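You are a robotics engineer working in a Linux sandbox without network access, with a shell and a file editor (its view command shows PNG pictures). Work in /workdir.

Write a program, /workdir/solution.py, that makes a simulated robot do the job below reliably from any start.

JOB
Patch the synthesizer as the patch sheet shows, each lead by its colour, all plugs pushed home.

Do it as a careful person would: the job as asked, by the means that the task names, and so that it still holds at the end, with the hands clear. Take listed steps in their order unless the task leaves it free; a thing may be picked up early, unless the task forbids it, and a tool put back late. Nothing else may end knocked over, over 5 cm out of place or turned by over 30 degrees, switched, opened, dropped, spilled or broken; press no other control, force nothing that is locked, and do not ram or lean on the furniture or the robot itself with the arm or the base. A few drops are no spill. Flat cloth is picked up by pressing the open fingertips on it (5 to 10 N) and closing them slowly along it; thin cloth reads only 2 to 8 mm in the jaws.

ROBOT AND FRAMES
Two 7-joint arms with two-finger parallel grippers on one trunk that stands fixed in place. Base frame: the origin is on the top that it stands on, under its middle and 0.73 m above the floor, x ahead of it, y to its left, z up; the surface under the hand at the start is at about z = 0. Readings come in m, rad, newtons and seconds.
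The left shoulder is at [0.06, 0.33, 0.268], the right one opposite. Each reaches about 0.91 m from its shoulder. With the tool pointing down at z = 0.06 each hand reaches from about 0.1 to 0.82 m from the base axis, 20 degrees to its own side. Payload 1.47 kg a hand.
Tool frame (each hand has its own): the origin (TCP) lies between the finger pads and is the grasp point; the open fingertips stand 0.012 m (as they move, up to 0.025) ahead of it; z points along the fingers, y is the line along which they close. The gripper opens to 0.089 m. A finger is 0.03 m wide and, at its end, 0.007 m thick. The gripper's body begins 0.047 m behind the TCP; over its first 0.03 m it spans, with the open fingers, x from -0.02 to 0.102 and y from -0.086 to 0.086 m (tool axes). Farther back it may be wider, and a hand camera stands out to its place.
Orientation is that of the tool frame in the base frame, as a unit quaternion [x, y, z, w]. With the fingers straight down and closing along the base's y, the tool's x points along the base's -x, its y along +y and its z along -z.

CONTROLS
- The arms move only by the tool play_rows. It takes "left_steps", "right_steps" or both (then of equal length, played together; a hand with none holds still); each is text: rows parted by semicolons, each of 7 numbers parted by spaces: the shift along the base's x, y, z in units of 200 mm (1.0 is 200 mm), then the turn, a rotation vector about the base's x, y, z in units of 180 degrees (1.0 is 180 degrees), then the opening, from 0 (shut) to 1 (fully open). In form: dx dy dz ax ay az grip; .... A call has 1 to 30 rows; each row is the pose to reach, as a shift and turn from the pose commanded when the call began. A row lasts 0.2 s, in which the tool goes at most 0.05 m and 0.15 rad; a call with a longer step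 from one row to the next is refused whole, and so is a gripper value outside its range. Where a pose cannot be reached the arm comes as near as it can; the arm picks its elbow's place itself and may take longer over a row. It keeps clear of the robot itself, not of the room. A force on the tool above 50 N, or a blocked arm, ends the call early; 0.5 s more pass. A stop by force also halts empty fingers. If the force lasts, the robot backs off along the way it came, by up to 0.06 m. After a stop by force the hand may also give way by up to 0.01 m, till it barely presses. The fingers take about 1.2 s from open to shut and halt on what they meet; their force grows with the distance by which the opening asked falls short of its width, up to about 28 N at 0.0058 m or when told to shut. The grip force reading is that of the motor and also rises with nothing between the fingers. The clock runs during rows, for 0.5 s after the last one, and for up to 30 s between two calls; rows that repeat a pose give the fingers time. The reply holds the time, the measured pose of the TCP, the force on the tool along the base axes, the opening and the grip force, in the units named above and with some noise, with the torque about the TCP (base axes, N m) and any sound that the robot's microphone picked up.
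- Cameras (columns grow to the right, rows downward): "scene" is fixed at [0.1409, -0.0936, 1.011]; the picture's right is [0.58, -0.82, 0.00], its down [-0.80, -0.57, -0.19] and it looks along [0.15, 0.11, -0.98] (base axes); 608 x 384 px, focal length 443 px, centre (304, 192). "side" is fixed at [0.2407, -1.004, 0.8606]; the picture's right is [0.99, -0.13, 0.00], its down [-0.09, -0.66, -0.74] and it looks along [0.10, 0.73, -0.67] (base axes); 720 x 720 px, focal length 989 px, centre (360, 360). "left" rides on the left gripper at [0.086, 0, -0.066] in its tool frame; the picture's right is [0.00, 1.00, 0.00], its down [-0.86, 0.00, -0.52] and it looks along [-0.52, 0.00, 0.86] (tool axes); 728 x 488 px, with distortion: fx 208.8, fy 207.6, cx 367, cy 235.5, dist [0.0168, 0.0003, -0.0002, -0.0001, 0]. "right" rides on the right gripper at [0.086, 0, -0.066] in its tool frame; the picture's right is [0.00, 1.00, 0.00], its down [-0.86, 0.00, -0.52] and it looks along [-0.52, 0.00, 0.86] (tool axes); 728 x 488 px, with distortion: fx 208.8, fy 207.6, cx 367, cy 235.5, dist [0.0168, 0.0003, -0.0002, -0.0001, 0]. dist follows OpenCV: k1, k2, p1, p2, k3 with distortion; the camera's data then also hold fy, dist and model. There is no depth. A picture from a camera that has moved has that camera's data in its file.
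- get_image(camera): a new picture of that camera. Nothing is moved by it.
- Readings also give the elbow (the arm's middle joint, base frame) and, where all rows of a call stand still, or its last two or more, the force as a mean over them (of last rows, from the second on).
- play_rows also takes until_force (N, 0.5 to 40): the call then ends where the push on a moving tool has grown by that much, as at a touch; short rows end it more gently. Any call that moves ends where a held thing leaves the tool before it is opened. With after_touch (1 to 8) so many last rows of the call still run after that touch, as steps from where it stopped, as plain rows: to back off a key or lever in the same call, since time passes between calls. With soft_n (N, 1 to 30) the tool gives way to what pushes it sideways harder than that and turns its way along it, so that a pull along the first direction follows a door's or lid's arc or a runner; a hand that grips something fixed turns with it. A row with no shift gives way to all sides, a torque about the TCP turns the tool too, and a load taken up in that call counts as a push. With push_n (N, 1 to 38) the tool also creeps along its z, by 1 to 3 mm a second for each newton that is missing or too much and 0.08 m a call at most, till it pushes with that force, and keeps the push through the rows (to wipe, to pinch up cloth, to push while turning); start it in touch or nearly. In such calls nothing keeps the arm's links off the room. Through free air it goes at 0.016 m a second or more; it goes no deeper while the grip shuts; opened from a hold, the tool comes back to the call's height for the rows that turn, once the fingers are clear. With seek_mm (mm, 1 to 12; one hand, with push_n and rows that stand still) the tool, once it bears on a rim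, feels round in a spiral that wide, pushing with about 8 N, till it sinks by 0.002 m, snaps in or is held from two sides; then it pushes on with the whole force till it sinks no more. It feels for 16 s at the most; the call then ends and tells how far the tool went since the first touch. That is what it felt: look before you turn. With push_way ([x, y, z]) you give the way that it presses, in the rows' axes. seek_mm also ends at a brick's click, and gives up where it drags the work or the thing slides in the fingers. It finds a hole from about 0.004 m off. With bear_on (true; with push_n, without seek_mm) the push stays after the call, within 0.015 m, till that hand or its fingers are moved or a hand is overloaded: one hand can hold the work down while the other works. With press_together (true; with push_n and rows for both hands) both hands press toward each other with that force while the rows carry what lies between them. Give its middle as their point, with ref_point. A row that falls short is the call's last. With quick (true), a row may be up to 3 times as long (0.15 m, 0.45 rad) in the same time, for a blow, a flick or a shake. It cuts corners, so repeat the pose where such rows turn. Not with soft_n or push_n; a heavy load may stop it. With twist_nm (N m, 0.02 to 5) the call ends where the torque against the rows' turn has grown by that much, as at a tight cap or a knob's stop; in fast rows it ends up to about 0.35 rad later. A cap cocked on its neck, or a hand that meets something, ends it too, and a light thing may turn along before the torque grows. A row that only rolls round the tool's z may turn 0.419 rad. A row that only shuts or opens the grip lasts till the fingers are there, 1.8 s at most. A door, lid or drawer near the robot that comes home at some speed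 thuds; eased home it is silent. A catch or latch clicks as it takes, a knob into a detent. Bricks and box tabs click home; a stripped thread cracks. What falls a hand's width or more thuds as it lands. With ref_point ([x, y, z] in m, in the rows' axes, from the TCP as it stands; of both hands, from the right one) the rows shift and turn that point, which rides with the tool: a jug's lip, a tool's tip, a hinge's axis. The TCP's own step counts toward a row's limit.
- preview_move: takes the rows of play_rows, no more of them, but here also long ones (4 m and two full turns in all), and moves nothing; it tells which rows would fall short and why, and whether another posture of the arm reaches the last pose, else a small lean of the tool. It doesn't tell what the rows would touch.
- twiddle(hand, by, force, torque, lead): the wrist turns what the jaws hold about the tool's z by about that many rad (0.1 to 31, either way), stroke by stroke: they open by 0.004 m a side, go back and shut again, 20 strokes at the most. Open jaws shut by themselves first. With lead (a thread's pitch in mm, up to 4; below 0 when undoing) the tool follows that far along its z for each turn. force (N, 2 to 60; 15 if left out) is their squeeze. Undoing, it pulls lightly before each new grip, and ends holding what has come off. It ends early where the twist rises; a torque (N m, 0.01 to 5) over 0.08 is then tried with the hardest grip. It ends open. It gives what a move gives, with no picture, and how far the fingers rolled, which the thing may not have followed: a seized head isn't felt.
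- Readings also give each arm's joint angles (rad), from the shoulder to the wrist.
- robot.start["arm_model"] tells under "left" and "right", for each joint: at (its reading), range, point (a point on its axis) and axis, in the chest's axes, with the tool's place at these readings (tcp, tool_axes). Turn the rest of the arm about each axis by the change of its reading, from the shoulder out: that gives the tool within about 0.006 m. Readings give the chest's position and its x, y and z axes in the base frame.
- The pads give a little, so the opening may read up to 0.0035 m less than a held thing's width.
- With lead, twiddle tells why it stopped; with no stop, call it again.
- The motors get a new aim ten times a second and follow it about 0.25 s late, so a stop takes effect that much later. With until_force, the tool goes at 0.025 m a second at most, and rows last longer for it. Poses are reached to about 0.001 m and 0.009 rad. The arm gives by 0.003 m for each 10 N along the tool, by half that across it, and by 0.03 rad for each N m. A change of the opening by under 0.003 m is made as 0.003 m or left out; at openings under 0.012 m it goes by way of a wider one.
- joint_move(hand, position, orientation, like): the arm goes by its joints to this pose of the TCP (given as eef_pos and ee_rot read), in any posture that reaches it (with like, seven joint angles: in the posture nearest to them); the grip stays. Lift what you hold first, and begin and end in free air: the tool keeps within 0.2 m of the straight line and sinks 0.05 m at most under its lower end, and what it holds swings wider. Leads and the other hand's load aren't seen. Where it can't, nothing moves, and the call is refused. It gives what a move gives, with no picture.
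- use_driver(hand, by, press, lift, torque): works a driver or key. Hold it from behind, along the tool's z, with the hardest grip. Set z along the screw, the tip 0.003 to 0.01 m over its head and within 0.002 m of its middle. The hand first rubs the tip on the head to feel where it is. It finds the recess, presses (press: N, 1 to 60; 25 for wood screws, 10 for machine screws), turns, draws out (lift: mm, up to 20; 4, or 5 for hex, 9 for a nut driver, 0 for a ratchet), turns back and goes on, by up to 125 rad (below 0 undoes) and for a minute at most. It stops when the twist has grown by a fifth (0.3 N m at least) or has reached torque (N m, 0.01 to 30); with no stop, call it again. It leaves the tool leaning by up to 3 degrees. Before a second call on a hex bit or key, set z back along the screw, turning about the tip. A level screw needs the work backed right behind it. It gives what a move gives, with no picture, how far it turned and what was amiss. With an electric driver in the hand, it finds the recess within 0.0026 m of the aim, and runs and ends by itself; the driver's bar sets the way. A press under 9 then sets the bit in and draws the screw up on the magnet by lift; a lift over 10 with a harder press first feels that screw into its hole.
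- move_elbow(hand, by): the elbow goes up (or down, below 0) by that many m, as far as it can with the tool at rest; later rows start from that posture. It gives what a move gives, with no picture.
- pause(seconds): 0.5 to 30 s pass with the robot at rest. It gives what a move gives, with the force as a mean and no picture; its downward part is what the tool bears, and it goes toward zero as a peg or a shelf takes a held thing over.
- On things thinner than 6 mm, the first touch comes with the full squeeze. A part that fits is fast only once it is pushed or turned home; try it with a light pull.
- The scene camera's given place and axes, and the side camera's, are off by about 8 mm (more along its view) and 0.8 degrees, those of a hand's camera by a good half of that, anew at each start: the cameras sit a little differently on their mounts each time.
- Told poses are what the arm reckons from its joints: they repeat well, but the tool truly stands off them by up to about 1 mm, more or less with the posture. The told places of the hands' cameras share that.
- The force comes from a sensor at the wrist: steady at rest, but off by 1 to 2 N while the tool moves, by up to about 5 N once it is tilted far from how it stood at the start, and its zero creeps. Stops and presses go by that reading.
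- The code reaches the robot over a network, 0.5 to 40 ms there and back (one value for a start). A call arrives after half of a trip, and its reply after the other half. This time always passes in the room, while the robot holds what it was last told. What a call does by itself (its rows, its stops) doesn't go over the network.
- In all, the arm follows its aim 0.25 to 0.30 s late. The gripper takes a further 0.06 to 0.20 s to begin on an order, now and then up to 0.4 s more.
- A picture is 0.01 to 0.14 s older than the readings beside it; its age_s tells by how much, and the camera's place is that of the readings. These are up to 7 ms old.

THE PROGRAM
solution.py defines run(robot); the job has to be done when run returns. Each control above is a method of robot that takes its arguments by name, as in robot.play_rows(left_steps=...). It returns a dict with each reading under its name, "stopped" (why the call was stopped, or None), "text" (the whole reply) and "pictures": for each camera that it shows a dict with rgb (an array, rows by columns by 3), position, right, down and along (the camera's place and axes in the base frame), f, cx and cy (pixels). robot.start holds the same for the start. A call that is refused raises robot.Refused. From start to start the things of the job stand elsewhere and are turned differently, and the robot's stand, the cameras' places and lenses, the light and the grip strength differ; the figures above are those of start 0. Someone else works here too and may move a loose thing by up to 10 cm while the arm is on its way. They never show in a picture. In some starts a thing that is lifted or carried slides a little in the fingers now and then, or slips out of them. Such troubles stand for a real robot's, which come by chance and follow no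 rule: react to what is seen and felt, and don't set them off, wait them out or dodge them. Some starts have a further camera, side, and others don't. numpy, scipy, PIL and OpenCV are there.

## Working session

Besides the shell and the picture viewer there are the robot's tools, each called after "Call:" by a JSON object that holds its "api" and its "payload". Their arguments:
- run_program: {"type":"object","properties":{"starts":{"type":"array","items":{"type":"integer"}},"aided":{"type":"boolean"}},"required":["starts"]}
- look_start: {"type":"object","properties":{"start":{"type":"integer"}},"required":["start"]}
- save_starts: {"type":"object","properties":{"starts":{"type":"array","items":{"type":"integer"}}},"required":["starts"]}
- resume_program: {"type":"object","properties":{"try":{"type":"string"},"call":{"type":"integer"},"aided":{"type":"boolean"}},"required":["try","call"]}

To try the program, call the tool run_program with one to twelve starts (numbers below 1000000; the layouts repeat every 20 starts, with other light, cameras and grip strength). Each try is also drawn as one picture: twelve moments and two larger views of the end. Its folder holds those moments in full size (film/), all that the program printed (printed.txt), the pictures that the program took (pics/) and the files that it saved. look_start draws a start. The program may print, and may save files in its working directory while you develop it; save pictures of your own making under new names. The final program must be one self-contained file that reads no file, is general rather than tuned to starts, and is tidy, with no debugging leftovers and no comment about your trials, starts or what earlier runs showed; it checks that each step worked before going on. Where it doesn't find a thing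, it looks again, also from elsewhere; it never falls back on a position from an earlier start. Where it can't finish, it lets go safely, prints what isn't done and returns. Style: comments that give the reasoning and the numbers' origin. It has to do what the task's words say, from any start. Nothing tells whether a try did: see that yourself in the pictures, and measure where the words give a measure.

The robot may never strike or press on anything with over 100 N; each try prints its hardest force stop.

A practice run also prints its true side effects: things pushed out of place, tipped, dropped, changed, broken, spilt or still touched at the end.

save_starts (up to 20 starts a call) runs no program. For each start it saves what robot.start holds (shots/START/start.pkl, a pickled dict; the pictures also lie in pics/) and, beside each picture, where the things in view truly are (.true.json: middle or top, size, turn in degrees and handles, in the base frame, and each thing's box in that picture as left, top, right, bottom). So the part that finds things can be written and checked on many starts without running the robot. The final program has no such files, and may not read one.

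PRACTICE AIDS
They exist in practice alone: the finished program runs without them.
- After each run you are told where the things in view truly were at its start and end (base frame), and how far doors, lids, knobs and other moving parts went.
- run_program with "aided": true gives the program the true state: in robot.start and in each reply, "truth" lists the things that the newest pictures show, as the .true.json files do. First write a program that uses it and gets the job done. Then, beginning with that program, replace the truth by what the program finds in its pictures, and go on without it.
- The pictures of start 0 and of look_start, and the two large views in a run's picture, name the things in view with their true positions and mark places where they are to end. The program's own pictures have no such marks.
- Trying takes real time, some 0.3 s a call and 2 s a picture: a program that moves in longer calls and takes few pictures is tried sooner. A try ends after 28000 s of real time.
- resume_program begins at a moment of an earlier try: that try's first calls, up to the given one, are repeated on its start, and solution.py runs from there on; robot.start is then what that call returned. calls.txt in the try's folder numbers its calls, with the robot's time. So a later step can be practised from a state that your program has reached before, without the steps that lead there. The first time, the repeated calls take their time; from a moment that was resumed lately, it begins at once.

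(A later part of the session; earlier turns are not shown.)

```bash
cd /workdir; cat src/b_see.py
```

```text
# ---------------------------------------------------------------------------------- seeing

class Camera:
    """What has been learnt about a hand's camera."""

    def __init__(self):
        self.mount = np.zeros(6)  # shift and turn (rad) from its told place, in its own axes
        self.gains = np.ones(3)   # white balance


class View:
    """A hand camera's picture, with the geometry that is needed to measure in it."""

    def __init__(self, picture, camera, grippers):
        """grippers: the pose and the opening of each hand, which may hide things."""
        self.picture, self.camera, self.grippers = picture, camera, grippers
        self.rgb = picture["rgb"].astype(np.float32)
        self.grey = self.rgb.mean(axis=2)
        self.height, self.width = self.grey.shape
        self.focal = np.array([picture["f"], picture["fy"]])
        self.middle = np.array([picture["cx"], picture["cy"]])
        self.masks = {}
        self.place(camera.mount)
        self.covered = self.gripper_mask()

    def place(self, mount):
        told = np.column_stack([self.picture[k] for k in ("right", "down", "along")])
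        self.at = self.picture["position"] + told @ mount[:3]
        self.axes = told @ Rotation.from_rotvec(mount[3:]).as_matrix()

    def project(self, points):
        """Pixel and depth of each point."""
        local = to_frame(self, points)
        depth = local[..., 2]
        x, y = (np.clip(local[..., i] / np.maximum(depth, 1e-3), -8, 8) for i in (0, 1))
        k1, k2, p1, p2, k3 = self.picture["dist"]
        r2 = x * x + y * y
        radial = 1 + r2 * (k1 + r2 * (k2 + r2 * k3))
        bent = np.stack([x * radial + 2 * p1 * x * y + p2 * (r2 + 2 * x * x),
                         y * radial + 2 * p2 * x * y + p1 * (r2 + 2 * y * y)], axis=-1)
        return self.middle + self.focal * bent, depth

    def rays(self, pixels):
        scaled = ((np.asarray(pixels) - self.middle) / self.focal).reshape(-1, 1, 2)
        flat = cv2.undistortPoints(scaled, np.eye(3), np.asarray(self.picture["dist"]))[:, 0]
        return unit(np.column_stack([flat, np.ones(len(flat))])) @ self.axes.T

    def lookup(self, image, points, outside=0):
        """The image's value at the pixel nearest to each point."""
        pixels, depth = self.project(points)
        u, v = np.moveaxis(np.rint(pixels).astype(int), -1, 0)
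        inside = (depth > 0.02) & (u >= 0) & (u < self.width) & (v >= 0) & (v < self.height)
        values = image[np.where(inside, v, 0), np.where(inside, u, 0)]
        return np.where(inside if image.ndim == 2 else inside[..., None], values, outside)

    def rectify(self, image, frame, xs, ys, z):
        """The image as it falls on a level plane: rows along the frame's x, columns along y."""
        grid = np.stack(np.broadcast_arrays(xs[:, None], ys[None], z), axis=-1)
        pixels = self.project(to_world(frame, grid))[0].astype(np.float32)
        return cv2.remap(image, pixels[..., 0], pixels[..., 1], cv2.INTER_LINEAR)

    def gripper_mask(self):
        mask = np.zeros(self.grey.shape, np.uint8)
        mask[390:] = 1  # the camera's own gripper body fills the last rows
        for pose, opening in self.grippers:
            for box in gripper_boxes(opening):
                pixels, depth = self.project(to_world(pose, box_corners(box)))
                if depth.min() > 0.03:
                    cv2.fillConvexPoly(mask, cv2.convexHull(np.rint(pixels).astype(np.int32)), 1)
        return cv2.dilate(mask, np.ones((5, 5), np.uint8)) > 0

    def shows(self, points):
        return ~self.lookup(self.covered, points, True)

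    def mask(self, colour):
        """How much of each pixel has a lead's colour, from 0 to 1."""
        if colour not in self.masks:
            rgb = cv2.GaussianBlur(self.rgb * self.camera.gains.astype(np.float32), (0, 0), 0.6)
            hue, saturation, value = cv2.split(cv2.cvtColor(rgb, cv2.COLOR_RGB2HSV))
            saturation *= value / (value + 6)  # grain alone gives dark pixels a colour
            for name, (own, tolerance, least) in COLOURS.items():
                off = np.abs((hue - own + 180) % 360 - 180)
                self.masks[name] = (np.clip((tolerance - off) / 6 + 0.5, 0, 1)
                                    * np.clip((saturation - least) / 0.2 + 0.5, 0, 1))
        return self.masks[colour]


def balance_white(view, synth):
    """The board is a neutral grey, and the median passes over what lies on it."""
    spots = np.array([(x, y, BOARD_Z) for x in np.arange(-0.145, 0.15, 0.005)
                      for y in np.arange(-0.35, 0.35, 0.005) if x < -0.125 or abs(y) > 0.24])
    spots = to_world(synth, spots)
    spots = spots[view.shows(spots)]
    if len(spots) < 100:
        raise Trouble("too little of the board is in view")
    grey = np.median(view.lookup(view.rgb, spots), axis=0)
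    view.camera.gains = grey.mean() / grey


def ring_scores(image, step):
    """Normalised correlation of a rectified picture with a jack's ring."""
    reach = int(0.0115 / step)
    r = np.hypot(*np.mgrid[-reach:reach + 1, -reach:reach + 1]) * step
    window = (r < 0.0115).astype(np.float32)
    window /= window.sum()
    ring = np.clip(np.minimum(r - RING[0], RING[1] - r) / 0.001 + 0.5, 0, 1)
    ring -= np.sum(ring * window)
    ring /= np.sqrt(np.sum(ring ** 2 * window))
    spread = cv2.filter2D(image ** 2, -1, window) - cv2.filter2D(image, -1, window) ** 2
    # The floor under the spread keeps the grain on a plain surface from scoring.
    return cv2.filter2D(image, -1, ring * window) / np.sqrt(np.maximum(spread, 0) + 9)


def find_panel(view, jacks):
    """Search the whole picture for these jacks' rings: the mean score, and the frame."""
    step = 0.0015
    xs, ys = np.arange(0.0, 0.7, step), np.arange(-0.5, 0.5, step)
    flat = view.rectify(view.grey, Pose(np.zeros(3), np.eye(3)), xs, ys, PANEL_Z)
    # The blur and widening allow for a camera that is not yet calibrated.
    scores = cv2.dilate(np.maximum(ring_scores(flat, step), 0), np.ones((3, 3), np.uint8))
    scores = cv2.GaussianBlur(scores, (0, 0), 0.7)
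    best = (0.0, None)
    for yaw in np.arange(-45, 46, 1.5):
        axes = turn(Z, yaw)
        shifts = [np.rint((axes @ JACKS[jack])[:2] / step).astype(int) for jack in jacks]
        total = sum(np.roll(scores, -shift, axis=(0, 1)) for shift in shifts) / len(jacks)
        i, j = np.unravel_index(total.argmax(), total.shape)
        if total[i, j] > best[0]:
            best = (total[i, j], Pose(np.array([xs[i], ys[j], 0.0]), axes))
    return best


def find_rings(view, synth, jacks, reach):
    """The pixels at the middle of those jacks' rings that show clearly near their places."""
    step, found = 0.0005, {}
    border = int(0.012 / step)
    span = np.arange(-reach - border * step, reach + border * step, step)
    for jack in jacks:
        x, y, z = JACKS[jack]
        rim = [(x + dx, y + dy, z) for dx in (-0.008, 0.008) for dy in (-0.008, 0.008)]
        if not view.shows(to_world(synth, rim)).all():
            continue
        scores = ring_scores(view.rectify(view.grey, synth, x + span, y + span, z), step)
        inner = scores[border:-border, border:-border]
        i, j = np.unravel_index(inner.argmax(), inner.shape)
        if inner[i, j] > 0.72 and 0 < i < len(inner) - 1 and 0 < j < len(inner) - 1:
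            fine = [0.5 * (a - c) / (a - 2 * b + c)
                    for a, b, c in (inner[i - 1:i + 2, j], inner[i, j - 1:j + 2])]
            dx, dy = span[[i + border, j + border]] + step * np.array(fine)
            found[jack] = view.project(to_world(synth, (x + dx, y + dy, z)))[0]
    return found


def fit_panel(sightings, synth, cameras=()):
    """Fit the synthesizer's frame, and these cameras' mounts, to (view, rings) pairs.
    Also gives the misfit, which is about 0.1 where the views agree."""
    # The cameras sit about 4 mm and half a degree off their told places. In each posture the
    # arm's told pose is off by a further 0.5 mm and a tenth of a degree; a ring by 0.25 pixels.
    mounting, wobble, grain = np.repeat([0.004, 0.008], 3), np.repeat([0.0005, 0.002], 3), 0.25
    sightings = [(view, rings) for view, rings in sightings if rings]

    def frame(values):
        return Pose(synth.at + 0.001 * np.array([*values[:2], 0]), turn(Z, values[2]) @ synth.axes)

    def misses(values):
        mounts, errors = np.split(values[3:].reshape(-1, 6), [len(cameras)])
        for camera, mount in zip(cameras, mounts):
            camera.mount = mount * mounting
        pixels = []
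        for (view, rings), error in zip(sightings, errors):
            view.place(view.camera.mount + error * wobble)
            spots = to_world(frame(values), [JACKS[jack] for jack in rings])
            pixels.append(view.project(spots)[0] - list(rings.values()))
        return np.concatenate(pixels).ravel()

    fit = least_squares(lambda values: np.append(misses(values) / grain, values[3:]),
                        np.zeros(3 + 6 * (len(cameras) + len(sightings))), loss="soft_l1")
    misses(fit.x)  # leaves the cameras at the fitted mounts
    return frame(fit.x), fit.cost / len(fit.fun)


def sheet_points(across, up):
    """Points on the paper in the sheet's frame, which lies at the middle of its lower edge."""
    across, up = np.broadcast_arrays(across, up)
    lean = np.radians(SHEET_LEAN)
    return np.stack([up * np.cos(lean), across, up * np.sin(lean)], axis=-1)


def read_sheet(view, synth):
    """The sheet's frame and, for each colour, the two jacks that the sheet draws in it."""
    across = np.array([(2.5 - column) * SHEET_PITCH for _, column in JACKS])
    up = np.array([SHEET_ROWS[row] for row, _ in JACKS])
    rgb = view.rgb * view.camera.gains.astype(np.float32)
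    darkest = cv2.GaussianBlur(rgb.min(axis=2), (0, 0), 1.2)
    ink = 1 - darkest / (cv2.dilate(darkest, np.ones((25, 25), np.uint8)) + 1)
    ink[view.covered] = 0

    def inked(places, axes, dy, dup):
        return view.lookup(ink, places[:, None] + sheet_points(across + dy, up + dup) @ axes.T)

    def search(middle, yaws, reach, step):
        """Every jack is drawn as a dot with bare paper beside it, below the header strip."""
        span = np.arange(-reach, reach + step / 2, step)
        places = middle + np.array(list(itertools.product(span, span, [0])))
        best = (-np.inf, None, None)
        for yaw in yaws:
            axes = turn(Z, yaw)
            dots = sum(inked(places, axes, dy, dup) for dy, dup in
                       ((0.004, 0), (-0.004, 0), (0, 0.004), (0, -0.004))) / 4
            paper = sum(inked(places, axes, dy, dup) for dy, dup in
                        ((0.017, 0), (-0.017, 0), (0.006, -0.014), (-0.006, -0.014))) / 4
            header = inked(places, axes, 0.026, SHEET_HEADER - up)
            scores = np.minimum(dots - paper, 0.5).mean(axis=1) + 0.2 * header.mean(axis=1)
            if scores.max() > best[0]:
                best = (scores.max(), places[scores.argmax()], yaw)
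        return best[1:]

    # The sheet stands somewhere behind the board.
    place, yaw = search(to_world(synth, 0.24 * X), range(-24, 25, 4), 0.16, 0.005)
    place, yaw = search(place, yaw + np.arange(-3, 4), 0.008, 0.001)
    sheet = Pose(place, turn(Z, yaw))

    disc = np.array([(dy, dup) for dy in np.linspace(-0.006, 0.006, 7)
                     for dup in np.linspace(-0.005, 0.005, 7)])
    spots = to_world(sheet, sheet_points(across[:, None] + disc[:, 0], up[:, None] + disc[:, 1]))
    if not view.shows(spots).all():
        raise Trouble("part of the sheet is hidden")
    patch = {}
    for colour in COLOURS:
        filled = view.lookup(view.mask(colour), spots).mean(axis=1)
        patch[colour] = [jack for jack, share in zip(JACKS, filled) if share > 0.55]
        if sorted(row for row, _ in patch[colour]) != ["IN", "OUT"]:
            raise Trouble(f"the sheet's {colour} lead is not clear")
    return sheet, patch


def plug_outline(eye, rays, centres, axes):
    """For each plug and ray: how far the ray passes outside the plug's coloured part, and
    where along the plug it passes."""
    offsets = centres - eye
    cos = axes @ rays.T
    sin = np.sqrt(np.maximum(1 - cos ** 2, 1e-4))
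    across = np.abs(np.cross(axes, offsets) @ rays.T) / sin
    along = (cos * (offsets @ rays.T) - np.sum(offsets * axes, axis=1)[:, None]) / sin ** 2

    def cylinder(start, end, radius):
        cap = np.sqrt(np.maximum(radius ** 2 - across ** 2, 0)) * np.abs(cos)
        return np.maximum(across - radius, np.maximum(start - along, along - end) * sin - cap)

    sleeve = np.interp(along, (TAIL, SHOULDER), (0.0028, 0.0043))
    coloured = np.minimum(cylinder(SHOULDER, -SHOULDER, BARREL_RADIUS),
                          cylinder(TAIL - 0.004, SHOULDER, sleeve))
    metal = np.minimum(cylinder(-SHOULDER, COLLAR, 0.006), cylinder(COLLAR, TIP, PIN_RADIUS))
    return np.where(cos < 0, np.maximum(coloured, -metal), coloured), along


def behind_case(synth, eye, points):
    """Whether the synthesizer stands between the eye and each point."""
    start = to_frame(synth, eye)
    way = to_frame(synth, points) - start
    case = np.array(CASE) + [[-0.003, -0.003, 0], [0.003, 0.003, 0.005]]  # with cheeks and doubt
    ends = (case[:, None] - start) / np.where(way == 0, 1e-9, way)
    enter, leave = ends.min(axis=0).max(axis=-1), ends.max(axis=0).min(axis=-1)
    return (enter < leave) & (enter < 1) & (leave > 0)


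class Evidence:
    """The pixels of one view round a point, to compare with the outline of a plug."""

    def __init__(self, view, colour, synth, centre):
        self.eye = view.at
        self.range = np.linalg.norm(centre - view.at)
        pixels = view.project(centre + box_corners(((-0.03,) * 3, (0.03,) * 3)))[0]
        low = np.maximum(pixels.min(axis=0).astype(int), 0)
        high = np.minimum(pixels.max(axis=0).astype(int), (view.width, view.height))
        stride = 2 if self.range < 0.14 else 1
        u, v = (a.ravel() for a in np.meshgrid(*map(np.arange, low, high, (stride, stride))))
        self.pixel = self.range / view.focal[0]
        self.rays = view.rays(np.column_stack([u, v])) if len(u) else np.zeros((0, 3))
        self.seen = view.mask(colour)[v, u]
        # Where something else may be in front, the lack of colour tells nothing.
        others = sum(view.mask(other)[v, u] for other in COLOURS if other != colour)
        self.hidden = (view.covered[v, u] | (others > 0.3)
                       | behind_case(synth, view.at, view.at + self.rays * (self.range - 0.01)))
        self.keep(np.linalg.norm(np.cross(self.rays, centre - view.at), axis=1) < 0.038)

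    def keep(self, chosen):
        self.rays, self.seen, self.hidden = self.rays[chosen], self.seen[chosen], self.hidden[chosen]

    def outline(self, plug):
        return (a[0] for a in plug_outline(self.eye, self.rays, plug.centre[None], plug.axis[None]))

    def misses(self, outside, blur):
        """The colour that the outline predicts, less the colour seen."""
        miss = 0.5 - 0.5 * np.tanh(outside / blur) - self.seen
        return np.where(self.hidden, np.minimum(miss, 0), miss)

    def match(self, plug):
        """The share of the plug in plain view, and how well the colour fills just that outline."""
        outside, along = self.outline(plug)
        inside = outside < -0.6 * self.pixel
        border = (outside > self.pixel) & (outside < self.pixel + 0.004) & (along > TAIL)
        plain = inside & (~self.hidden | (self.seen > 0.5))
        if plain.sum() < 8 or not border.any():
            return 0.0, 0.0
        return plain.sum() / inside.sum(), self.seen[plain].mean() - self.seen[border].mean()


def fit_plug(views, colour, synth, plug):
    """Refine a plug's pose on its outline in the views. Gives the pose and each view's match."""
    first = plug
    # One view cannot tell depth, so there the plug keeps its height and its slope.
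    stiffness = np.array([1, 1, 1 if len(views) > 1 else 400])
    for blur in (0.0022, 0.0):
        evidence = [Evidence(view, colour, synth, plug.centre) for view in views]
        for item in evidence:
            outside, along = item.outline(plug)
            item.keep((outside < 0.005 + 2 * blur) & (along > TAIL))
        base, sideways = plug, np.linalg.svd(plug.axis[None])[2][1:]

        def moved(values):
            return Plug(base.centre + 0.001 * values[:3],
                        unit(base.axis + 0.05 * values[3:5] @ sideways))

        def misses(values):
            trial = moved(values)
            # A threshold makes an outline a little too wide or narrow: one value for each view.
            parts = [item.misses(next(item.outline(trial)) + 0.5 * item.pixel * bias,
                                 max(blur, item.pixel)) for item, bias in zip(evidence, values[5:])]
            return np.concatenate(parts + [0.3 * values[5:],
                                           25 * stiffness * (trial.centre - first.centre),
                                           0.7 * stiffness * (trial.axis - first.axis)])

        plug = moved(least_squares(misses, np.zeros(5 + len(views)), loss="soft_l1", f_scale=0.3,
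                                   ftol=1e-4, max_nfev=25).x)
    return plug, np.array([Evidence(view, colour, synth, plug.centre).match(plug) for view in views])


def is_plug(matches, views_needed=2):
    """Whether enough views show the plug plainly, and none that could see it speaks against it."""
    plain = matches[matches[:, 0] > 0.35, 1]
    return len(plain) >= views_needed and plain.min() > 0.42 and plain.mean() > 0.58


def presence(views, colour, synth, plug):
    """How well the views bear out a plug at just this pose: over 0.5 if it is there, under 0.15
    if it is not, and 1 if it is hidden from them all."""
    matches = [Evidence(view, colour, synth, plug.centre).match(plug) for view in views]
    return np.median([match for share, match in matches if share > 0.35] or 1)


def guess_plug(views, colour, synth, point):
    """The pose near a point whose outline best fills the colour, from all directions."""
    count = np.arange(160)
    z, spin = 1 - (count + 0.5) / 80, count * np.pi * (3 - np.sqrt(5))  # an even spiral
    ways = np.column_stack([np.sqrt(1 - z * z) * np.cos(spin), np.sqrt(1 - z * z) * np.sin(spin), z])
    axes = np.tile(ways, (5, 1))
    centres = point + axes * np.repeat(np.linspace(-0.010, 0.010, 5), len(ways))[:, None]
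    costs = np.zeros(len(axes))
    for view in views:
        item = Evidence(view, colour, synth, point)
        item.keep(slice(None, None, len(item.rays) // 700 + 1))
        if len(item.rays):
            outside = plug_outline(item.eye, item.rays, centres, axes)[0]
            costs += np.mean(item.misses(outside, 0.002) ** 2, axis=1)
    return Plug(centres[costs.argmin()], axes[costs.argmin()])


def find_plugs(views, colour, synth, wanted):
    """The plugs of a colour that two or more views agree on, at the places that wanted allows."""
    # A barrel is three times as thick as its cord: it lies where every view shows thick colour.
    thickness = []
    for view in views:
        solid = cv2.morphologyEx((view.mask(colour) > 0.5).astype(np.uint8), cv2.MORPH_CLOSE,
                                 np.ones((3, 3), np.uint8))
        thickness.append(cv2.distanceTransform(solid, cv2.DIST_L2, 5))
    candidates = []
    for view, thick in zip(views, thickness):
        smooth = cv2.GaussianBlur(thick, (0, 0), 1.5)
        v, u = np.nonzero((smooth == cv2.dilate(smooth, np.ones((11, 11), np.uint8))) & (thick > 2.5))
        for ray in view.rays(np.column_stack([u, v])) if len(u) else ():
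            points = view.at + ray * np.arange(0.08, 0.6, 0.002)[:, None]
            points = points[wanted(points)]
            radii = np.array([other.lookup(image, points) * other.project(points)[1] / other.focal[0]
                              for other, image in zip(views, thickness)])
            score = np.sort(np.where(radii < 0.013, np.minimum(radii, BARREL_RADIUS), 0), axis=0)
            if len(points) and score[-2].max() > 0.004:
                best = (score[-2] + 0.5 * score.sum(axis=0)).argmax()
                candidates.append((score[-2, best], points[best]))
    found, tried = [], []
    for _, point in sorted(candidates, key=lambda candidate: -candidate[0]):
        if len(tried) == 10 or any(np.linalg.norm(point - other) < 0.012 for other in tried):
            continue
        tried.append(point)
        plug, matches = fit_plug(views, colour, synth, guess_plug(views, colour, synth, point))
        if is_plug(matches) and wanted(plug.centre[None])[0]:
            found.append((np.sum(matches[:, 0] * matches[:, 1]), plug))
    plugs = []
    for _, plug in sorted(found, key=lambda entry: -entry[0]):
        # Lines of sight to two different plugs also cross: a blob can serve only one plug.
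        sights = [(view.at, view.at + unit(plug.centre - view.at)) for view in views]
        if not any(segment_distance(plug_points(other, SHOULDER, COLLAR), *sight).min() < 0.006
                   for other in plugs for sight in sights):
            plugs.append(plug)
    return plugs
```

```bash
cd /workdir; sed -n 1,330p src/c_move.py
```

```text
# ---------------------------------------------------------------------------------- moving

@functools.lru_cache(maxsize=None)
def gripper_points(opening):
    """Points over the gripper's outline; the first 16 are the corners of the fingertips."""
    boxes = gripper_boxes(opening)
    points = [box_corners(box) for box in boxes[:2]]
    for box in boxes[2:]:
        ticks = [np.linspace(a, b, int(np.ceil((b - a) / 0.02)) + 1) for a, b in zip(*box)]
        grid = np.array(list(itertools.product(*ticks)))
        points.append(grid[box_distance(grid, box) > -1e-6])
    return np.concatenate(points)


def stack(poses):
    return Pose(np.array([pose.at for pose in poses]), np.array([pose.axes for pose in poses]))


def carry_points(tools, points):
    """Points given in the tool frame, for each of a stack of tool poses."""
    return tools.at[:, None] + points @ tools.axes.transpose(0, 2, 1)


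def gaps(a, b):
    """The distance from each point of a to each point of b."""
    return np.linalg.norm(a[..., None, :] - b[..., None, :, :], axis=-1)


def blend(a, b, pivot=np.zeros(3)):
    """Poses after a and up to b, 25 mm or 0.15 rad apart; the tool's point pivot goes straight."""
    start, end, spin = to_world(a, pivot), to_world(b, pivot), turn_between(a.axes, b.axes)
    count = int(max(np.linalg.norm(end - start) / 0.025, np.linalg.norm(spin) / 0.15)) + 1
    poses = []
    for share in np.arange(1, count + 1) / count:
        axes = Rotation.from_rotvec(spin * share).as_matrix() @ a.axes
        poses.append(Pose(start + share * (end - start) - axes @ pivot, axes))
    return poses


def through(marks):
    return [pose for a, b in zip(marks, marks[1:]) for pose in blend(a, b)]


def raised(pose, by):
    return Pose(pose.at + by * Z, pose.axes)


def shortfall(value, wanted):
    """0 where the value is as large as wanted, rising to 1 where it is nothing."""
    return np.maximum(1 - value / wanted, 0)


def heard(reading, sound):
    return any("heard" in line and sound in line for line in reading["text"].splitlines())


class Scene:
    """Where things are, and how much room they leave."""

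    def __init__(self):
        self.synth = self.sheet = None
        self.seated = {}  # jack: colour
        self.loose = {}   # colour: plugs last seen lying about
        self.failed_grips = []  # where the fingertips were in the grips that came to nothing
        self.doorpost = np.array([0.1, 0.42, 0])  # until it is known, as near as the arm allows

    def jack(self, jack):
        return to_world(self.synth, JACKS[jack])

    def ground(self, points, margin=0):
        """The height of the highest surface within a margin of each point's plumb line."""
        local = to_frame(self.synth, points)[..., :2]
        height = np.zeros(local.shape[:-1])
        for low, high in (BOARD, CASE, *CHEEKS):
            height[np.all((local + margin > low[:2]) & (local - margin < high[:2]), axis=-1)] = high[2]
        return height

    def room(self, points):
        """Each point's distance from the bench, the board, the synthesizer and the sheet."""
        if self.synth is None:
            return points[..., 2] - 0.2  # until it is seen, keep well over the work
        local = to_frame(self.synth, points)
        room = functools.reduce(np.minimum, (box_distance(local, box) for box in
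                                             (BOARD, CASE, KNOBS, *CHEEKS)), points[..., 2])
        # Until the sheet is read, all the room behind the board may be taken by it.
        sheet = self.sheet or Pose(to_world(self.synth, 0.16 * X), self.synth.axes)
        paper = Pose(sheet.at, sheet.axes @ turn(Y, -SHEET_LEAN))
        half = SHEET_WIDTH / 2 if self.sheet else 0.5
        return np.minimum(room, box_distance(to_frame(paper, points),
                                             ((0, -half, -0.2), (SHEET_LENGTH, half, 0))))

    def side_room(self, points):
        """Distance from the walls, and from bounds in the doorway and past the bench's open end."""
        x, y, _ = self.doorpost
        return np.min([box_distance(points, ((x, y, -1), (2, 2, 2))), x + ROOM_DEPTH - points[..., 0],
                       y + 0.12 - points[..., 1], points[..., 1] + 0.66], axis=0)

    @property
    def ceiling(self):
        """The height over all cords."""
        looped = len(set(self.seated.values())) < len(self.seated)
        return OVER_LOOPS if looped else OVER_CORDS

    def cord_room(self, points):
        """Distance from the space that the cords of seated plugs arch through."""
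        if not self.seated:
            return np.full(points.shape[:-1], np.inf)
        local = to_frame(self.synth, points)
        wide = ((-0.2, -0.33, 0), (0.2, 0.33, OVER_CORDS - 0.015))
        tall = ((-0.15, -0.2, 0), (0.13, 0.2, self.ceiling - 0.015))
        return np.minimum(box_distance(local, wide), box_distance(local, tall))

    def plug_obstacles(self, but=None):
        """Points along the plugs that stand or lie about."""
        plugs = [Plug(self.jack(jack) + (HOME_Z - PANEL_Z) * Z, -Z) for jack in self.seated]
        plugs += [plug for plugs in self.loose.values() for plug in plugs if plug is not but]
        return np.concatenate([np.zeros((0, 3))] + [plug_points(plug) for plug in plugs])

    def cord_stems(self):
        """Points along the seated plugs' cords, which rise straight for some 4 cm."""
        return np.array([self.jack(jack) + height * Z for jack in self.seated
                         for height in np.arange(0.055, 0.095, 0.008)]).reshape(-1, 3)

    def hand_room(self, tools, opening, but=None):
        """The least room round the gripper at each tool pose; its tips may touch the ground."""
        points = carry_points(tools, gripper_points(opening))
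        room = self.room(points[:, 16:]).min(axis=1)
        if self.synth is None:
            return room
        plugs = gripper_distances(tools, opening, self.plug_obstacles(but)) - BARREL_RADIUS
        return np.minimum(room, plugs.min(axis=1, initial=np.inf))


def gripper_distances(tools, opening, points):
    """The distance of each point from the gripper, at each tool pose."""
    local = (points - tools.at[:, None]) @ tools.axes
    return functools.reduce(np.minimum, (box_distance(local, box) for box in gripper_boxes(opening)))


class Arm:
    """An arm's kinematics, for many postures at once. The third joint is the spare one."""

    SIX, SEVEN = [0, 1, 3, 4, 5, 6], list(range(7))  # the joints without and with the spare one
    BENDS = np.linspace(-0.9, 0.9, 7)  # farther bends bring the shoulder near a singular posture
    # The arm's shape was carved from its silhouettes. Balls stand for the upper arm, the elbow (2),
    # the forearm's root (2) and tube (2), the wrist's side plate (2) and housing (2), and the hand.
    RADII = np.array([0.06, 0.055, 0.052, 0.052, 0.05, 0.05, 0.05, 0.048, 0.048, 0.048, 0.052,
                      0.055, 0.065, 0.04, 0.03])
    WRIST, FLANGE, PALM = 7, 11, 12  # their places among the balls
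    BASE_RADIUS = 0.06
    # The side plates' rounded rims stand out past the balls: each one's hinge, its middle from
    # the wrist (along the forearm, along that hinge and across both), and its radius.
    RIMS = ((3, (-0.3425, 0.097, -0.0775), 0.048), (3, (-0.26, 0.097, 0), 0.048),
            (5, (-0.075, 0.07, 0), 0.039), (5, (0, 0.073, 0), 0.039))
    ROUNDING = 0.015

    def __init__(self, start, name):
        model = start["arm_model"][name]
        chest = Pose(np.array(start["chest position"]), np.array(start["chest axes"]).T)
        self.told = np.array(model["at"])
        self.low, self.high = np.array(model["range"]).T
        self.high[3] = 2.98  # folded farther, the elbow brings the arm too near itself
        self.points = to_world(chest, model["point"])
        self.ways = unit(np.array(model["axis"]) @ chest.axes.T)
        self.tool = Pose(to_world(chest, model["tcp"]), Rotation.from_matrix(
            chest.axes @ np.array(model["tool_axes"]).T).as_matrix())
        self.crosses = np.array([np.cross(np.eye(3), way) for way in self.ways])
        self.sense = np.sign(self.ways[0, 2])  # one arm's rolling joints count the other way round
        self.side = 1 if name == "left" else -1

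    def forward(self, joints):
        """The tool poses, and a point on each joint's axis and its direction."""
        angles = (np.atleast_2d(joints) - self.told)[..., None, None]
        turns = (np.eye(3) + np.sin(angles) * self.crosses
                 + (1 - np.cos(angles)) * (self.crosses @ self.crosses))
        axes, shift = np.tile(np.eye(3), (len(turns), 1, 1)), np.zeros((len(turns), 3))
        points, ways = np.empty((2, len(turns), 7, 3))
        for i in range(7):
            points[:, i], ways[:, i] = axes @ self.points[i] + shift, axes @ self.ways[i]
            axes = axes @ turns[:, i]
            shift = points[:, i] - axes @ self.points[i]
        return Pose(axes @ self.tool.at + shift, axes @ self.tool.axes), points, ways

    def slack(self, joints):
        return np.minimum(joints - self.low, self.high - joints)

    def tool_at(self, joints):
        return Pose(*(part[0] for part in self.forward(joints)[0]))

    def jacobian(self, tools, points, ways, free=SIX):
        # Turns are weighted by 0.3 m, about the distance from the wrist to the fingertips.
        columns = np.concatenate([np.cross(ways, tools.at[:, None] - points), 0.3 * ways], axis=2)
        return columns[:, free].transpose(0, 2, 1)

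    def solve(self, goals, joints, free=SIX):
        """The postures that reach the goals, from these seeds; NaN where none is found."""
        joints = np.array(joints, float)
        for _ in range(20):
            tools, points, ways = self.forward(joints)
            x, z = tools.axes[..., 0], tools.axes[..., 2]
            roll = np.arctan2(np.sum(z * np.cross(x, goals.axes[..., 0]), axis=1),
                              np.sum(x * goals.axes[..., 0], axis=1))
            spin = np.cross(z, goals.axes[..., 2]) + z * roll[:, None]
            error = np.concatenate([goals.at - tools.at, 0.3 * spin], axis=1)
            there = np.abs(error).max(axis=1) < 1e-4
            if there.all():
                break
            jacobian = self.jacobian(tools, points, ways, free)
            across = jacobian.transpose(0, 2, 1)
            damped = across @ jacobian + 2e-5 * np.eye(len(free))
            step = np.linalg.solve(damped, across @ error[..., None])[..., 0]
            joints[:, free] += step / np.maximum(1, np.abs(step[:, :-1]).max(axis=1) / 0.4)[:, None]
        joints[~there] = np.nan
        return joints

    def bent(self, joints, bends):
        """Seeds for a posture's tool pose at other bends."""
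        seeds = np.tile(joints, (len(bends), 1))
        seeds[:, 0] += seeds[:, 2] - bends
        seeds[:, 2] = bends
        return seeds

    def postures(self, goals):
        """For each goal, the elbow-up posture at each bend."""
        goals = Pose(*(np.repeat(part, len(self.BENDS), axis=0) for part in goals))
        wrist = goals.at - 0.247 * goals.axes[..., 2] - self.points[0]
        seeds = np.tile([0, 0.1, 0, 2.2, 0, 1.0, 0], (len(wrist), 1))
        seeds[:, 2] = np.resize(self.BENDS, len(wrist))
        seeds[:, 0] = np.arctan2(wrist[:, 1], wrist[:, 0]) * self.sense - seeds[:, 2]
        joints = self.solve(goals, seeds)
        joints[:, [4, 6]] = (joints[:, [4, 6]] + np.pi) % (2 * np.pi) - np.pi
        return joints.reshape(-1, len(self.BENDS), 7)

    def balls(self, tools, points, ways):
        elbow, wrist, forearm = points[:, 3], points[:, 4], self.sense * ways[:, 4]
        hinge, wrist_hinge = ways[:, 3], ways[:, 5]
        root = wrist - 0.26 * forearm
        arm = [(points[:, 1] + elbow) / 2, elbow - 0.015 * hinge, elbow + 0.06 * hinge,
               root + 0.06 * hinge, root, root + 0.07 * forearm, root + 0.13 * forearm,
               wrist - 0.065 * forearm + 0.04 * wrist_hinge,
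               wrist + 0.04 * wrist_hinge, wrist - 0.01 * wrist_hinge]
        hand = carry_points(tools, np.array([(0, 0, -0.24), (0, 0, -0.16), (0, 0, -0.07),
                                             (0, 0, -0.005), (0.09, 0, -0.09)]))
        return np.concatenate([np.stack(arm, axis=1), hand], axis=1)

    def rims(self, tools, points, ways):
        circle = np.array([turn(Y, angle) @ X for angle in range(0, 360, 45)])
        forearm, rims = self.sense * ways[:, 4], []
        for joint, middle, radius in self.RIMS:
            axes = np.stack([forearm, ways[:, joint], np.cross(forearm, ways[:, joint])], axis=-1)
            rims.append(carry_points(Pose(points[:, 4], axes), middle + (radius - self.ROUNDING) * circle))
        return np.concatenate(rims, axis=1)

    def base(self, tools, points, ways):
        """Balls round the shoulder, its side plate and its pedestal."""
        shoulder, hinge = points[:, 1], ways[:, 1]
        return np.stack([shoulder + 0.01 * hinge, shoulder - 0.065 * hinge,
                         shoulder - 0.065 * hinge + 0.11 * self.sense * ways[:, 2],
                         shoulder - 0.11 * Z, shoulder - 0.2 * Z], axis=1)


class Hand:
    """Plans and makes one arm's moves. Long moves go by the joints, in short hops that have been
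    checked, since the robot's own choice of elbow takes no heed of the room."""

    PARKED = np.array([0, -0.45, 0, 1.95, 0, 0.7, -2.3])  # at its own side, over the other's way

    def __init__(self, job, name):
        self.job, self.name, self.scene = job, name, job.scene
        self.arm, self.camera = Arm(job.reading, name), Camera()
        self.side = self.arm.side
        self.asked = self.width  # the opening last asked for
        self.held = None         # the plug in the fingers, in the tool frame
        self.span = 0.0          # the opening that was read on that plug
        self.parked, self.other = self.PARKED, None

    def read(self, what):
        return np.array(self.job.reading[f"{self.name}_{what}"])

    @property
    def pose(self):
        return Pose(self.read("eef_pos"), Rotation.from_quat(self.read("ee_rot")).as_matrix())

    @property
    def joints(self):
        return self.read("joint angles")

    @property
    def width(self):
        return float(self.read("gripper_width"))

    @property
    def opening(self):
        return round(self.width, 3)

    @property
    def outline(self):
        """Points over the gripper and the plug that it holds, in the tool frame."""
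        held = [] if self.held is None else [plug_points(self.held)]
        return np.concatenate([gripper_points(self.opening), *held])

    def wall_room(self, state):
        return np.hstack([self.scene.side_room(self.arm.balls(*state)) - Arm.RADII,
                          self.scene.side_room(self.arm.rims(*state)) - Arm.ROUNDING])

    def margins(self, joints, other=None):
        """For each posture, what is left of each thing that the arm needs, as a share of plenty.

        other: the other arm's posture for each, if it will not stand as it does now.
        """
        state = self.arm.forward(joints)
        beside = self.other.arm.forward(self.other.joints if other is None else other)
        balls, radii = self.arm.balls(*state), Arm.RADII
        apart = gaps(balls, self.other.arm.balls(*beside)) - radii[:, None] - radii
        apart[:, Arm.PALM:, Arm.PALM:] = np.inf  # the grippers' outlines are checked instead
        own, others = (gaps(balls[:, Arm.WRIST:], base).min(axis=2) - radii[Arm.WRIST:] - Arm.BASE_RADIUS
                       for base in (self.arm.base(*state), self.other.arm.base(*beside)))
        work = (self.scene.room(balls) - radii)[:, :Arm.FLANGE]
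        mast = np.linalg.norm(balls[..., :2], axis=-1) - radii
        agility = np.linalg.svd(self.arm.jacobian(*state), compute_uv=False)
        needs = ((self.wall_room(state), 0.012, 0.04), (work, 0.01, 0.05), (mast, 0.05, 0.09),
                 (own, 0.008, 0.04), (others, 0.028, 0.06), (apart.min(axis=2), 0.015, 0.055),
                 (self.arm.slack(joints), 0.03, 0.2), (agility, 0.015, 0.06))
        return np.column_stack([(value.min(axis=1) - least) / (plenty - least)
                                for value, least, plenty in needs])

    def costs(self, joints, other=None, start=None):
        """How awkward each posture is; infinite where it is not allowed.

        From a start that is itself too tight, the arm may pass through others that are as tight.
```

```bash
cd /workdir; sed -n 331,644p src/c_move.py
```

```text
        """
        shape, joints = joints.shape[:-1], joints.reshape(-1, 7)
        valid = np.isfinite(joints).all(axis=1)
        joints = np.where(valid[:, None], joints, self.PARKED)
        margins = self.margins(joints, other)
        least = 0 if start is None else np.minimum(self.margins(start[None], other) - 0.25, 0)
        costs = 2 * np.sum(shortfall(margins, 1) ** 2, axis=1) + 0.3 * np.abs(joints[:, 2])
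        return np.where(valid & (margins > least).all(axis=1), costs, np.inf).reshape(shape)

    def best_postures(self, goals, other=None):
        joints = self.arm.postures(goals)
        costs = self.costs(joints, other if other is None or len(other) == 1
                           else np.repeat(other, len(Arm.BENDS), axis=0))
        return joints[np.arange(len(joints)), costs.argmin(axis=1)], costs.min(axis=1)

    def route(self, poses, start, other=None):
        """The easiest unbroken run of postures from start through the poses, and its cost."""
        seeds, layers = self.arm.bent(start, Arm.BENDS), []
        for pose in poses:
            layers.append(self.arm.solve(pose, seeds))
            seeds = np.where(np.isfinite(layers[-1]), layers[-1], seeds)
        costs = self.costs(np.array(layers), other, start)
        costs[:-1] /= len(poses)  # the last posture counts as much as all on the way
        before, totals, choices = start[None], np.zeros(1), []
        for layer, cost in zip(layers, costs):
            jump = np.nan_to_num(np.abs(layer[:, None] - before).max(axis=2), nan=9)
            options = totals + np.where(jump < 0.7, 0.5 * jump ** 2, np.inf)
            choices.append(options.argmin(axis=1))
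            before, totals = layer, options.min(axis=1) + cost
        lane, path = totals.argmin(), []
        for layer, choice in zip(layers[::-1], choices[::-1]):
            path.append(layer[lane])
            lane = choice[lane]
        return np.array(path[::-1]), totals.min()

    def swing(self, start, end):
        """Postures straight between two, if they keep the hand clear of everything."""
        path = np.linspace(start, end, int(np.abs(end - start).max() / 0.1) + 2)[1:]
        tools = self.arm.forward(path)[0]
        cords = self.scene.cord_room(carry_points(tools, self.outline))
        apart = gripper_distances(tools, self.opening, to_world(self.other.pose, self.other.outline))
        clear = ((cords.min(axis=1) > 0) & (apart.min(axis=1) > 0.02)
                 & (self.scene.hand_room(tools, self.opening) > 0.02))
        # Leaving a tight place is allowed, but not coming into another.
        if clear.argmax() < 4 and clear[clear.argmax():].all():
            return path if np.isfinite(self.costs(path, start=start)).all() else None
        return None

    def way_to(self, goal, tries=0):
        """Postures that lead to a goal: straight, by the parking place, or by random stops."""
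        path = self.swing(self.joints, goal)
        if path is not None:
            return path
        stops = [self.parked, self.parked * (1, 1, 1, 1, 1, 1, 0)]
        for share in np.linspace(0.1, 0.7, tries):
            stray = RANDOM.normal(0, 0.25, 7) + RANDOM.normal(0, 0.3) * np.array([-1, 0, 1, 0, 0, 0, 0])
            stops.append(self.joints + share * (goal - self.joints) + stray)
        reached = [self.joints[None]]
        for stop in stops:
            nearest = np.argmin([np.abs(path[-1] - stop)[:6].max() for path in reached])
            for path in (reached[i] for i in sorted({0, nearest})):
                leg = self.swing(path[-1], stop)
                if leg is not None:
                    reached.append(np.concatenate([path, leg]))
                    rest = self.swing(stop, goal)
                    if rest is not None:
                        return np.concatenate([reached[-1][1:], rest])
                    break
        return None

    def follow(self, path, stray=0.008):
        """Go through a run of postures, in hops from which the run strays but little."""
        path = np.vstack([self.joints, path])
        places = self.arm.forward(path)[0].at
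        done = 0
        while done < len(path) - 1:
            hop = done + 1
            while hop < len(path) - 1 and np.abs(path[hop + 1] - path[done]).max() < 0.9:
                straight = np.linspace(path[done], path[hop + 1], 30)
                strays = places[done:hop + 2, None] - self.arm.forward(straight)[0].at
                if (np.linalg.norm(strays, axis=2).min(axis=1).max() > stray
                        or np.isinf(self.costs(straight[2::3], start=path[done])).any()):
                    break
                hop += 1
            self.hop(self.arm.tool_at(path[hop]), path[hop])
            done = hop

    def hop(self, pose, joints):
        self.job.call("joint_move", hand=self.name, position=pose.at.tolist(),
                      orientation=Rotation.from_matrix(pose.axes).as_quat().tolist(),
                      like=joints.tolist())
        self.check()

    def travel(self, goal):
        """Take the hand up from where it is and over to a posture."""
        self.rise()
        path = self.way_to(goal)
        if path is None:
            self.other.park()
            path = self.way_to(goal, 100)
        if path is None:
            raise Trouble(f"the {self.name} arm has no clear way")
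        self.follow(path)

    def choose_parking(self):
        """Where the wall is near, the parked arm has to keep its elbow in."""
        joints, cost = self.best_postures(self.arm.forward(self.PARKED)[0], self.PARKED[None])
        if np.isfinite(cost[0]):
            self.parked = joints[0]

    @property
    def is_parked(self):
        return np.abs(self.joints - self.parked).max() < 0.2

    def park(self):
        if self.is_parked:
            return
        self.rise()
        for _ in range(3):
            path = self.way_to(self.parked, 150)
            if path is not None:
                self.follow(path)
                return
            # There is more room higher up and toward the parking place.
            way = unit(unit(self.arm.tool_at(self.parked).at - self.pose.at) + Z)
            self.glide(Pose(self.pose.at + 0.05 * way, self.pose.axes))
        raise Trouble(f"the {self.name} arm has no clear way back")

    def headroom(self, pose):
        """How far the hand has to go up from a pose to be over the cords."""
        return self.scene.ceiling - to_world(pose, self.outline)[:, 2].min()

    def way_up(self):
        """Poses up over the cords and the postures for them, if any. At the end of its reach the
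        hand has to draw back toward its parking place as it rises."""
        start, by = self.pose, self.headroom(self.pose)
        back = unit((self.arm.tool_at(self.parked).at - start.at) * (1, 1, 0))
        straight = blend(start, raised(start, by))
        for drift in (0, 0.04, 0.08, 0.14):
            poses = [Pose(pose.at + drift * i / len(straight) * back, pose.axes)
                     for i, pose in enumerate(straight)]
            path, cost = self.route(poses, self.joints)
            if np.isfinite(cost):
                return poses, path
        return straight, None

    def rise(self):
        """Take the hand up over the cords. One that runs round a finger catches on the pad's
        upper edge, so at a tug the hand steps aside, each time another way, and tries again."""
        start = self.pose
        for bearing in (0, 180, 90, 270, 45, 225, 135, 315):
            if self.headroom(self.pose) < 0.012:
                return
            poses, path = self.way_up()
            if path is not None and self.scene.cord_room(to_world(self.pose, self.outline)).min() > 0:
                self.follow(path)
                return
            if self.creep(poses, 3):
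                return
            print(f"The {self.name} hand is held back on its way up.")
            step = 0.05 * turn(Z, bearing) @ unit(start.axes[:, 0] * (1, 1, 0) + 1e-6)
            self.slide(Pose(np.append((start.at + step)[:2], self.pose.at[2]), start.axes), touch=3)
        raise Trouble(f"the {self.name} hand cannot get free of a cord")

    def glide(self, goal, pivot=np.zeros(3)):
        """A straight move that is too long to leave the elbow to the robot."""
        path, cost = self.route(blend(self.pose, goal, pivot), self.joints)
        if not np.isfinite(cost):
            raise Trouble(f"the {self.name} arm has no room for a straight move")
        self.follow(path, 0.002)

    def creep(self, poses, touch=TUG, back=3, step=0.01):
        """Go slowly through the poses, and tell whether that was done without a push or tug of
        touch (N). After one, the hand goes back along its way by so many poses."""
        path, cost = self.route(poses, self.joints)
        trail, before = [self.pose, *poses], self.read("wrist_force")
        for first in range(0, len(poses), 4):
            last = min(first + 4, len(poses))
            touched = self.slide(*poses[first:last], step=step, touch=touch)
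            force = self.read("wrist_force")
            # A pull may also build up over several calls, each of which measures anew.
            touched |= (np.linalg.norm(force - before) > touch + 2
                        and np.linalg.norm(force) > np.linalg.norm(before))
            if touched or np.linalg.norm(self.pose.at - trail[last].at) > 0.012:
                near = min(range(first, last + 1),
                           key=lambda i: np.linalg.norm(trail[i].at - self.pose.at))
                if back:
                    self.creep(trail[:max(near, 1)][::-1][:back], 8, 0)
                return False
            # The robot has picked the elbow's place; swing it back to the planned one.
            if np.isfinite(cost) and np.abs(self.joints - path[last - 1]).max() > 0.25:
                self.bend_to(path[last - 1, 2])
        return True

    def bend_to(self, bend):
        """Swing the elbow round, with the tool at rest."""
        path = self.arm.solve(self.pose, self.arm.bent(self.joints, np.linspace(self.joints[2], bend, 8)))
        if np.isfinite(self.costs(path, start=self.joints)).all():
            with contextlib.suppress(Refusal):  # the tool is in its place either way
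                self.follow(path[1:], 0.003)

    def mind_wall(self, goals):
        """In rows the robot turns its joints as little as it can, wherever that takes the elbow.
        If it would be toward the wall, first swing the elbow to where it will stay clear."""
        bends = np.append(self.joints[2], Arm.BENDS)
        runs = [self.arm.solve(self.pose, self.arm.bent(self.joints, bends))]
        for pose in through([self.pose, *goals]):
            runs.append(self.arm.solve(pose, runs[-1], Arm.SEVEN))
        joints = np.concatenate(runs[1:])
        # At the end of a joint's range, the robot swings the elbow aside by up to 4 cm.
        room = self.wall_room(self.arm.forward(joints))
        room -= 0.04 * (self.arm.slack(joints) < 0).any(axis=1, keepdims=True)
        room = np.nan_to_num(room.reshape(len(runs) - 1, len(bends), -1).min(axis=(0, 2)), nan=-1)
        if -1 < room[0] < 0.02:
            merits = np.minimum(room, 0.035) - 0.01 * np.abs(bends - bends[0])
            merits[np.isinf(self.costs(runs[0], start=self.joints))] = -np.inf
            if merits.argmax() > 0:
                self.bend_to(bends[merits.argmax()])

    def slide(self, *goals, step=0.01, touch=None):
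        """Short straight moves. With touch (N) they end at that push, and tell whether they did."""
        if np.linalg.norm(goals[-1].at - self.pose.at) > 0.02:
            self.mind_wall(goals)
        now, rows = self.pose, [np.zeros(6)]
        for goal in goals:
            row = np.concatenate([goal.at - now.at, turn_between(now.axes, goal.axes)])
            shift, spin = np.linalg.norm((row - rows[-1]).reshape(2, 3), axis=1)
            count = min(int(max(shift / step, spin / 0.08)) + 1, 29 // len(goals))
            rows += list(np.linspace(rows[-1], row, count + 1)[1:])
        rows = np.array(rows[1:] + rows[-1:])  # the last row lets the arm settle
        self.play(rows / np.repeat([0.2, np.pi], 3), **({"until_force": touch} if touch else {}))
        return self.check(touch)

    def feel_down(self, by, step=0.002, touch=3):
        """Go down until something is touched, and tell whether it was. As a stop takes 0.25 s to
        act, steps of 2 mm keep the push on something hard under 20 N."""
        count = int(by / (25 * step)) + 1
        return any(self.slide(raised(self.pose, -by / count), step=step, touch=touch)
                   for _ in range(count))

    def grip(self, opening):
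        self.asked, self.held = opening, None
        self.play([np.zeros(6)] * 2)

    def close_on(self, plug, widths):
        """Grip a plug, where it is as thick as something between two widths."""
        self.grip(0)
        if not widths[0] < self.width < widths[1]:
            raise Trouble(f"the {self.name} hand did not close on the plug")
        self.held, self.span = in_tool(self.pose, plug), self.width

    def press(self, force, rows, **options):
        """Push straight down; tells whether a plug was heard to snap home."""
        self.play([np.zeros(6)] * rows, push_n=force, push_way=[0, 0, -1], **options)
        return heard(self.job.reading, "snap")

    def play(self, rows, **options):
        grip = min(self.asked / 0.089, 1.0)
        text = "; ".join(" ".join(f"{value:.5f}" for value in (*row, grip)) for row in rows)
        self.job.call("play_rows", **{f"{self.name}_steps": text}, **options)

    def check(self, touch=None):
        """Whether the last move ended at the touch asked for; any other stop is trouble."""
        stopped = self.job.reading["stopped"]
        if self.held is not None and self.width < self.span - 0.003:
            raise Trouble("the plug slipped out of the grip")
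        if stopped and not (touch is True or touch and "as was asked" in stopped):
            raise Trouble(f"the {self.name} arm was stopped: {stopped}")
        return bool(stopped)

    def look(self):
        picture = self.job.robot.get_image(camera=self.name)["pictures"][self.name]
        return View(picture, self.camera, [(hand.pose, hand.width) for hand in (self, self.other)])

    def look_at(self, target, distance, dislike):
        """Take the empty hand where its camera sees the target, and take a picture.

        dislike gives a cost for each direction from the target to the camera.
        """
        self.rise()
        ways = np.array([turn(Z, bearing) @ turn(Y, -height) @ X for height in range(25, 90, 10)
                         for bearing in range(0, 360, 15 if height < 60 else 30)])
        eyes = np.concatenate([target + ways * distance * more for more in (1, 1.2, 1.4)])
        eye_costs = np.tile(dislike(ways), 3) + np.repeat([0, 0.4, 0.8], len(ways))
        eye_costs += 5 * behind_case(self.scene.synth, target + 0.008 * Z, eyes)
        tilts = list(itertools.product(range(-30, 91, 30), (-30, -15, 0, 15), (-30, 0, 30)))
        turns = np.array([turn(Z, self.side * yaw) @ turn(Y, pitch) @ turn(X, roll) @ DOWN
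                          for yaw, pitch, roll in tilts])
        # The camera's picture is clear of the fingers above its middle row.
        local = (target - eyes)[:, None, None] @ turns @ CAMERA.axes
        right, down = (local[..., 0, i] / np.maximum(local[..., 0, 2], 1e-3) for i in (0, 1))
        costs = (eye_costs[:, None] + 0.3 * right ** 2 + (down + 0.3) ** 2
                 + 0.2 * (1 + turns[:, 2, 2]))
        places = eyes[:, None] - turns @ CAMERA.at
        lowest = places[..., 2] + (turns[:, 2] @ gripper_points(self.opening).T).min(axis=1)
        cords = self.scene.cord_room(places + 0.025 * turns[..., 2])
        costs[(np.abs(right) > 1) | (down < -0.75) | (down > -0.08) | (lowest < 0.19)
              | (cords < 0.015)] = np.inf
        order = np.argsort(costs, axis=None)[:np.isfinite(costs).sum()]
        for batch in np.array_split(order[:900], 6):
            i, j = np.unravel_index(batch, costs.shape)
            joints, awkward = self.best_postures(Pose(places[i, j], turns[j]))
            totals = costs[i, j] + awkward + 0.15 * np.abs(joints - self.joints).max(axis=1)
            for k in np.argsort(totals)[:12]:
                path = self.way_to(joints[k]) if np.isfinite(totals[k]) else None
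                if path is not None:
                    self.follow(path)
                    return self.look()
        if not self.is_parked:
            self.park()
            return self.look_at(target, distance, dislike)
        raise Trouble(f"the {self.name} hand finds no place to look from")
```

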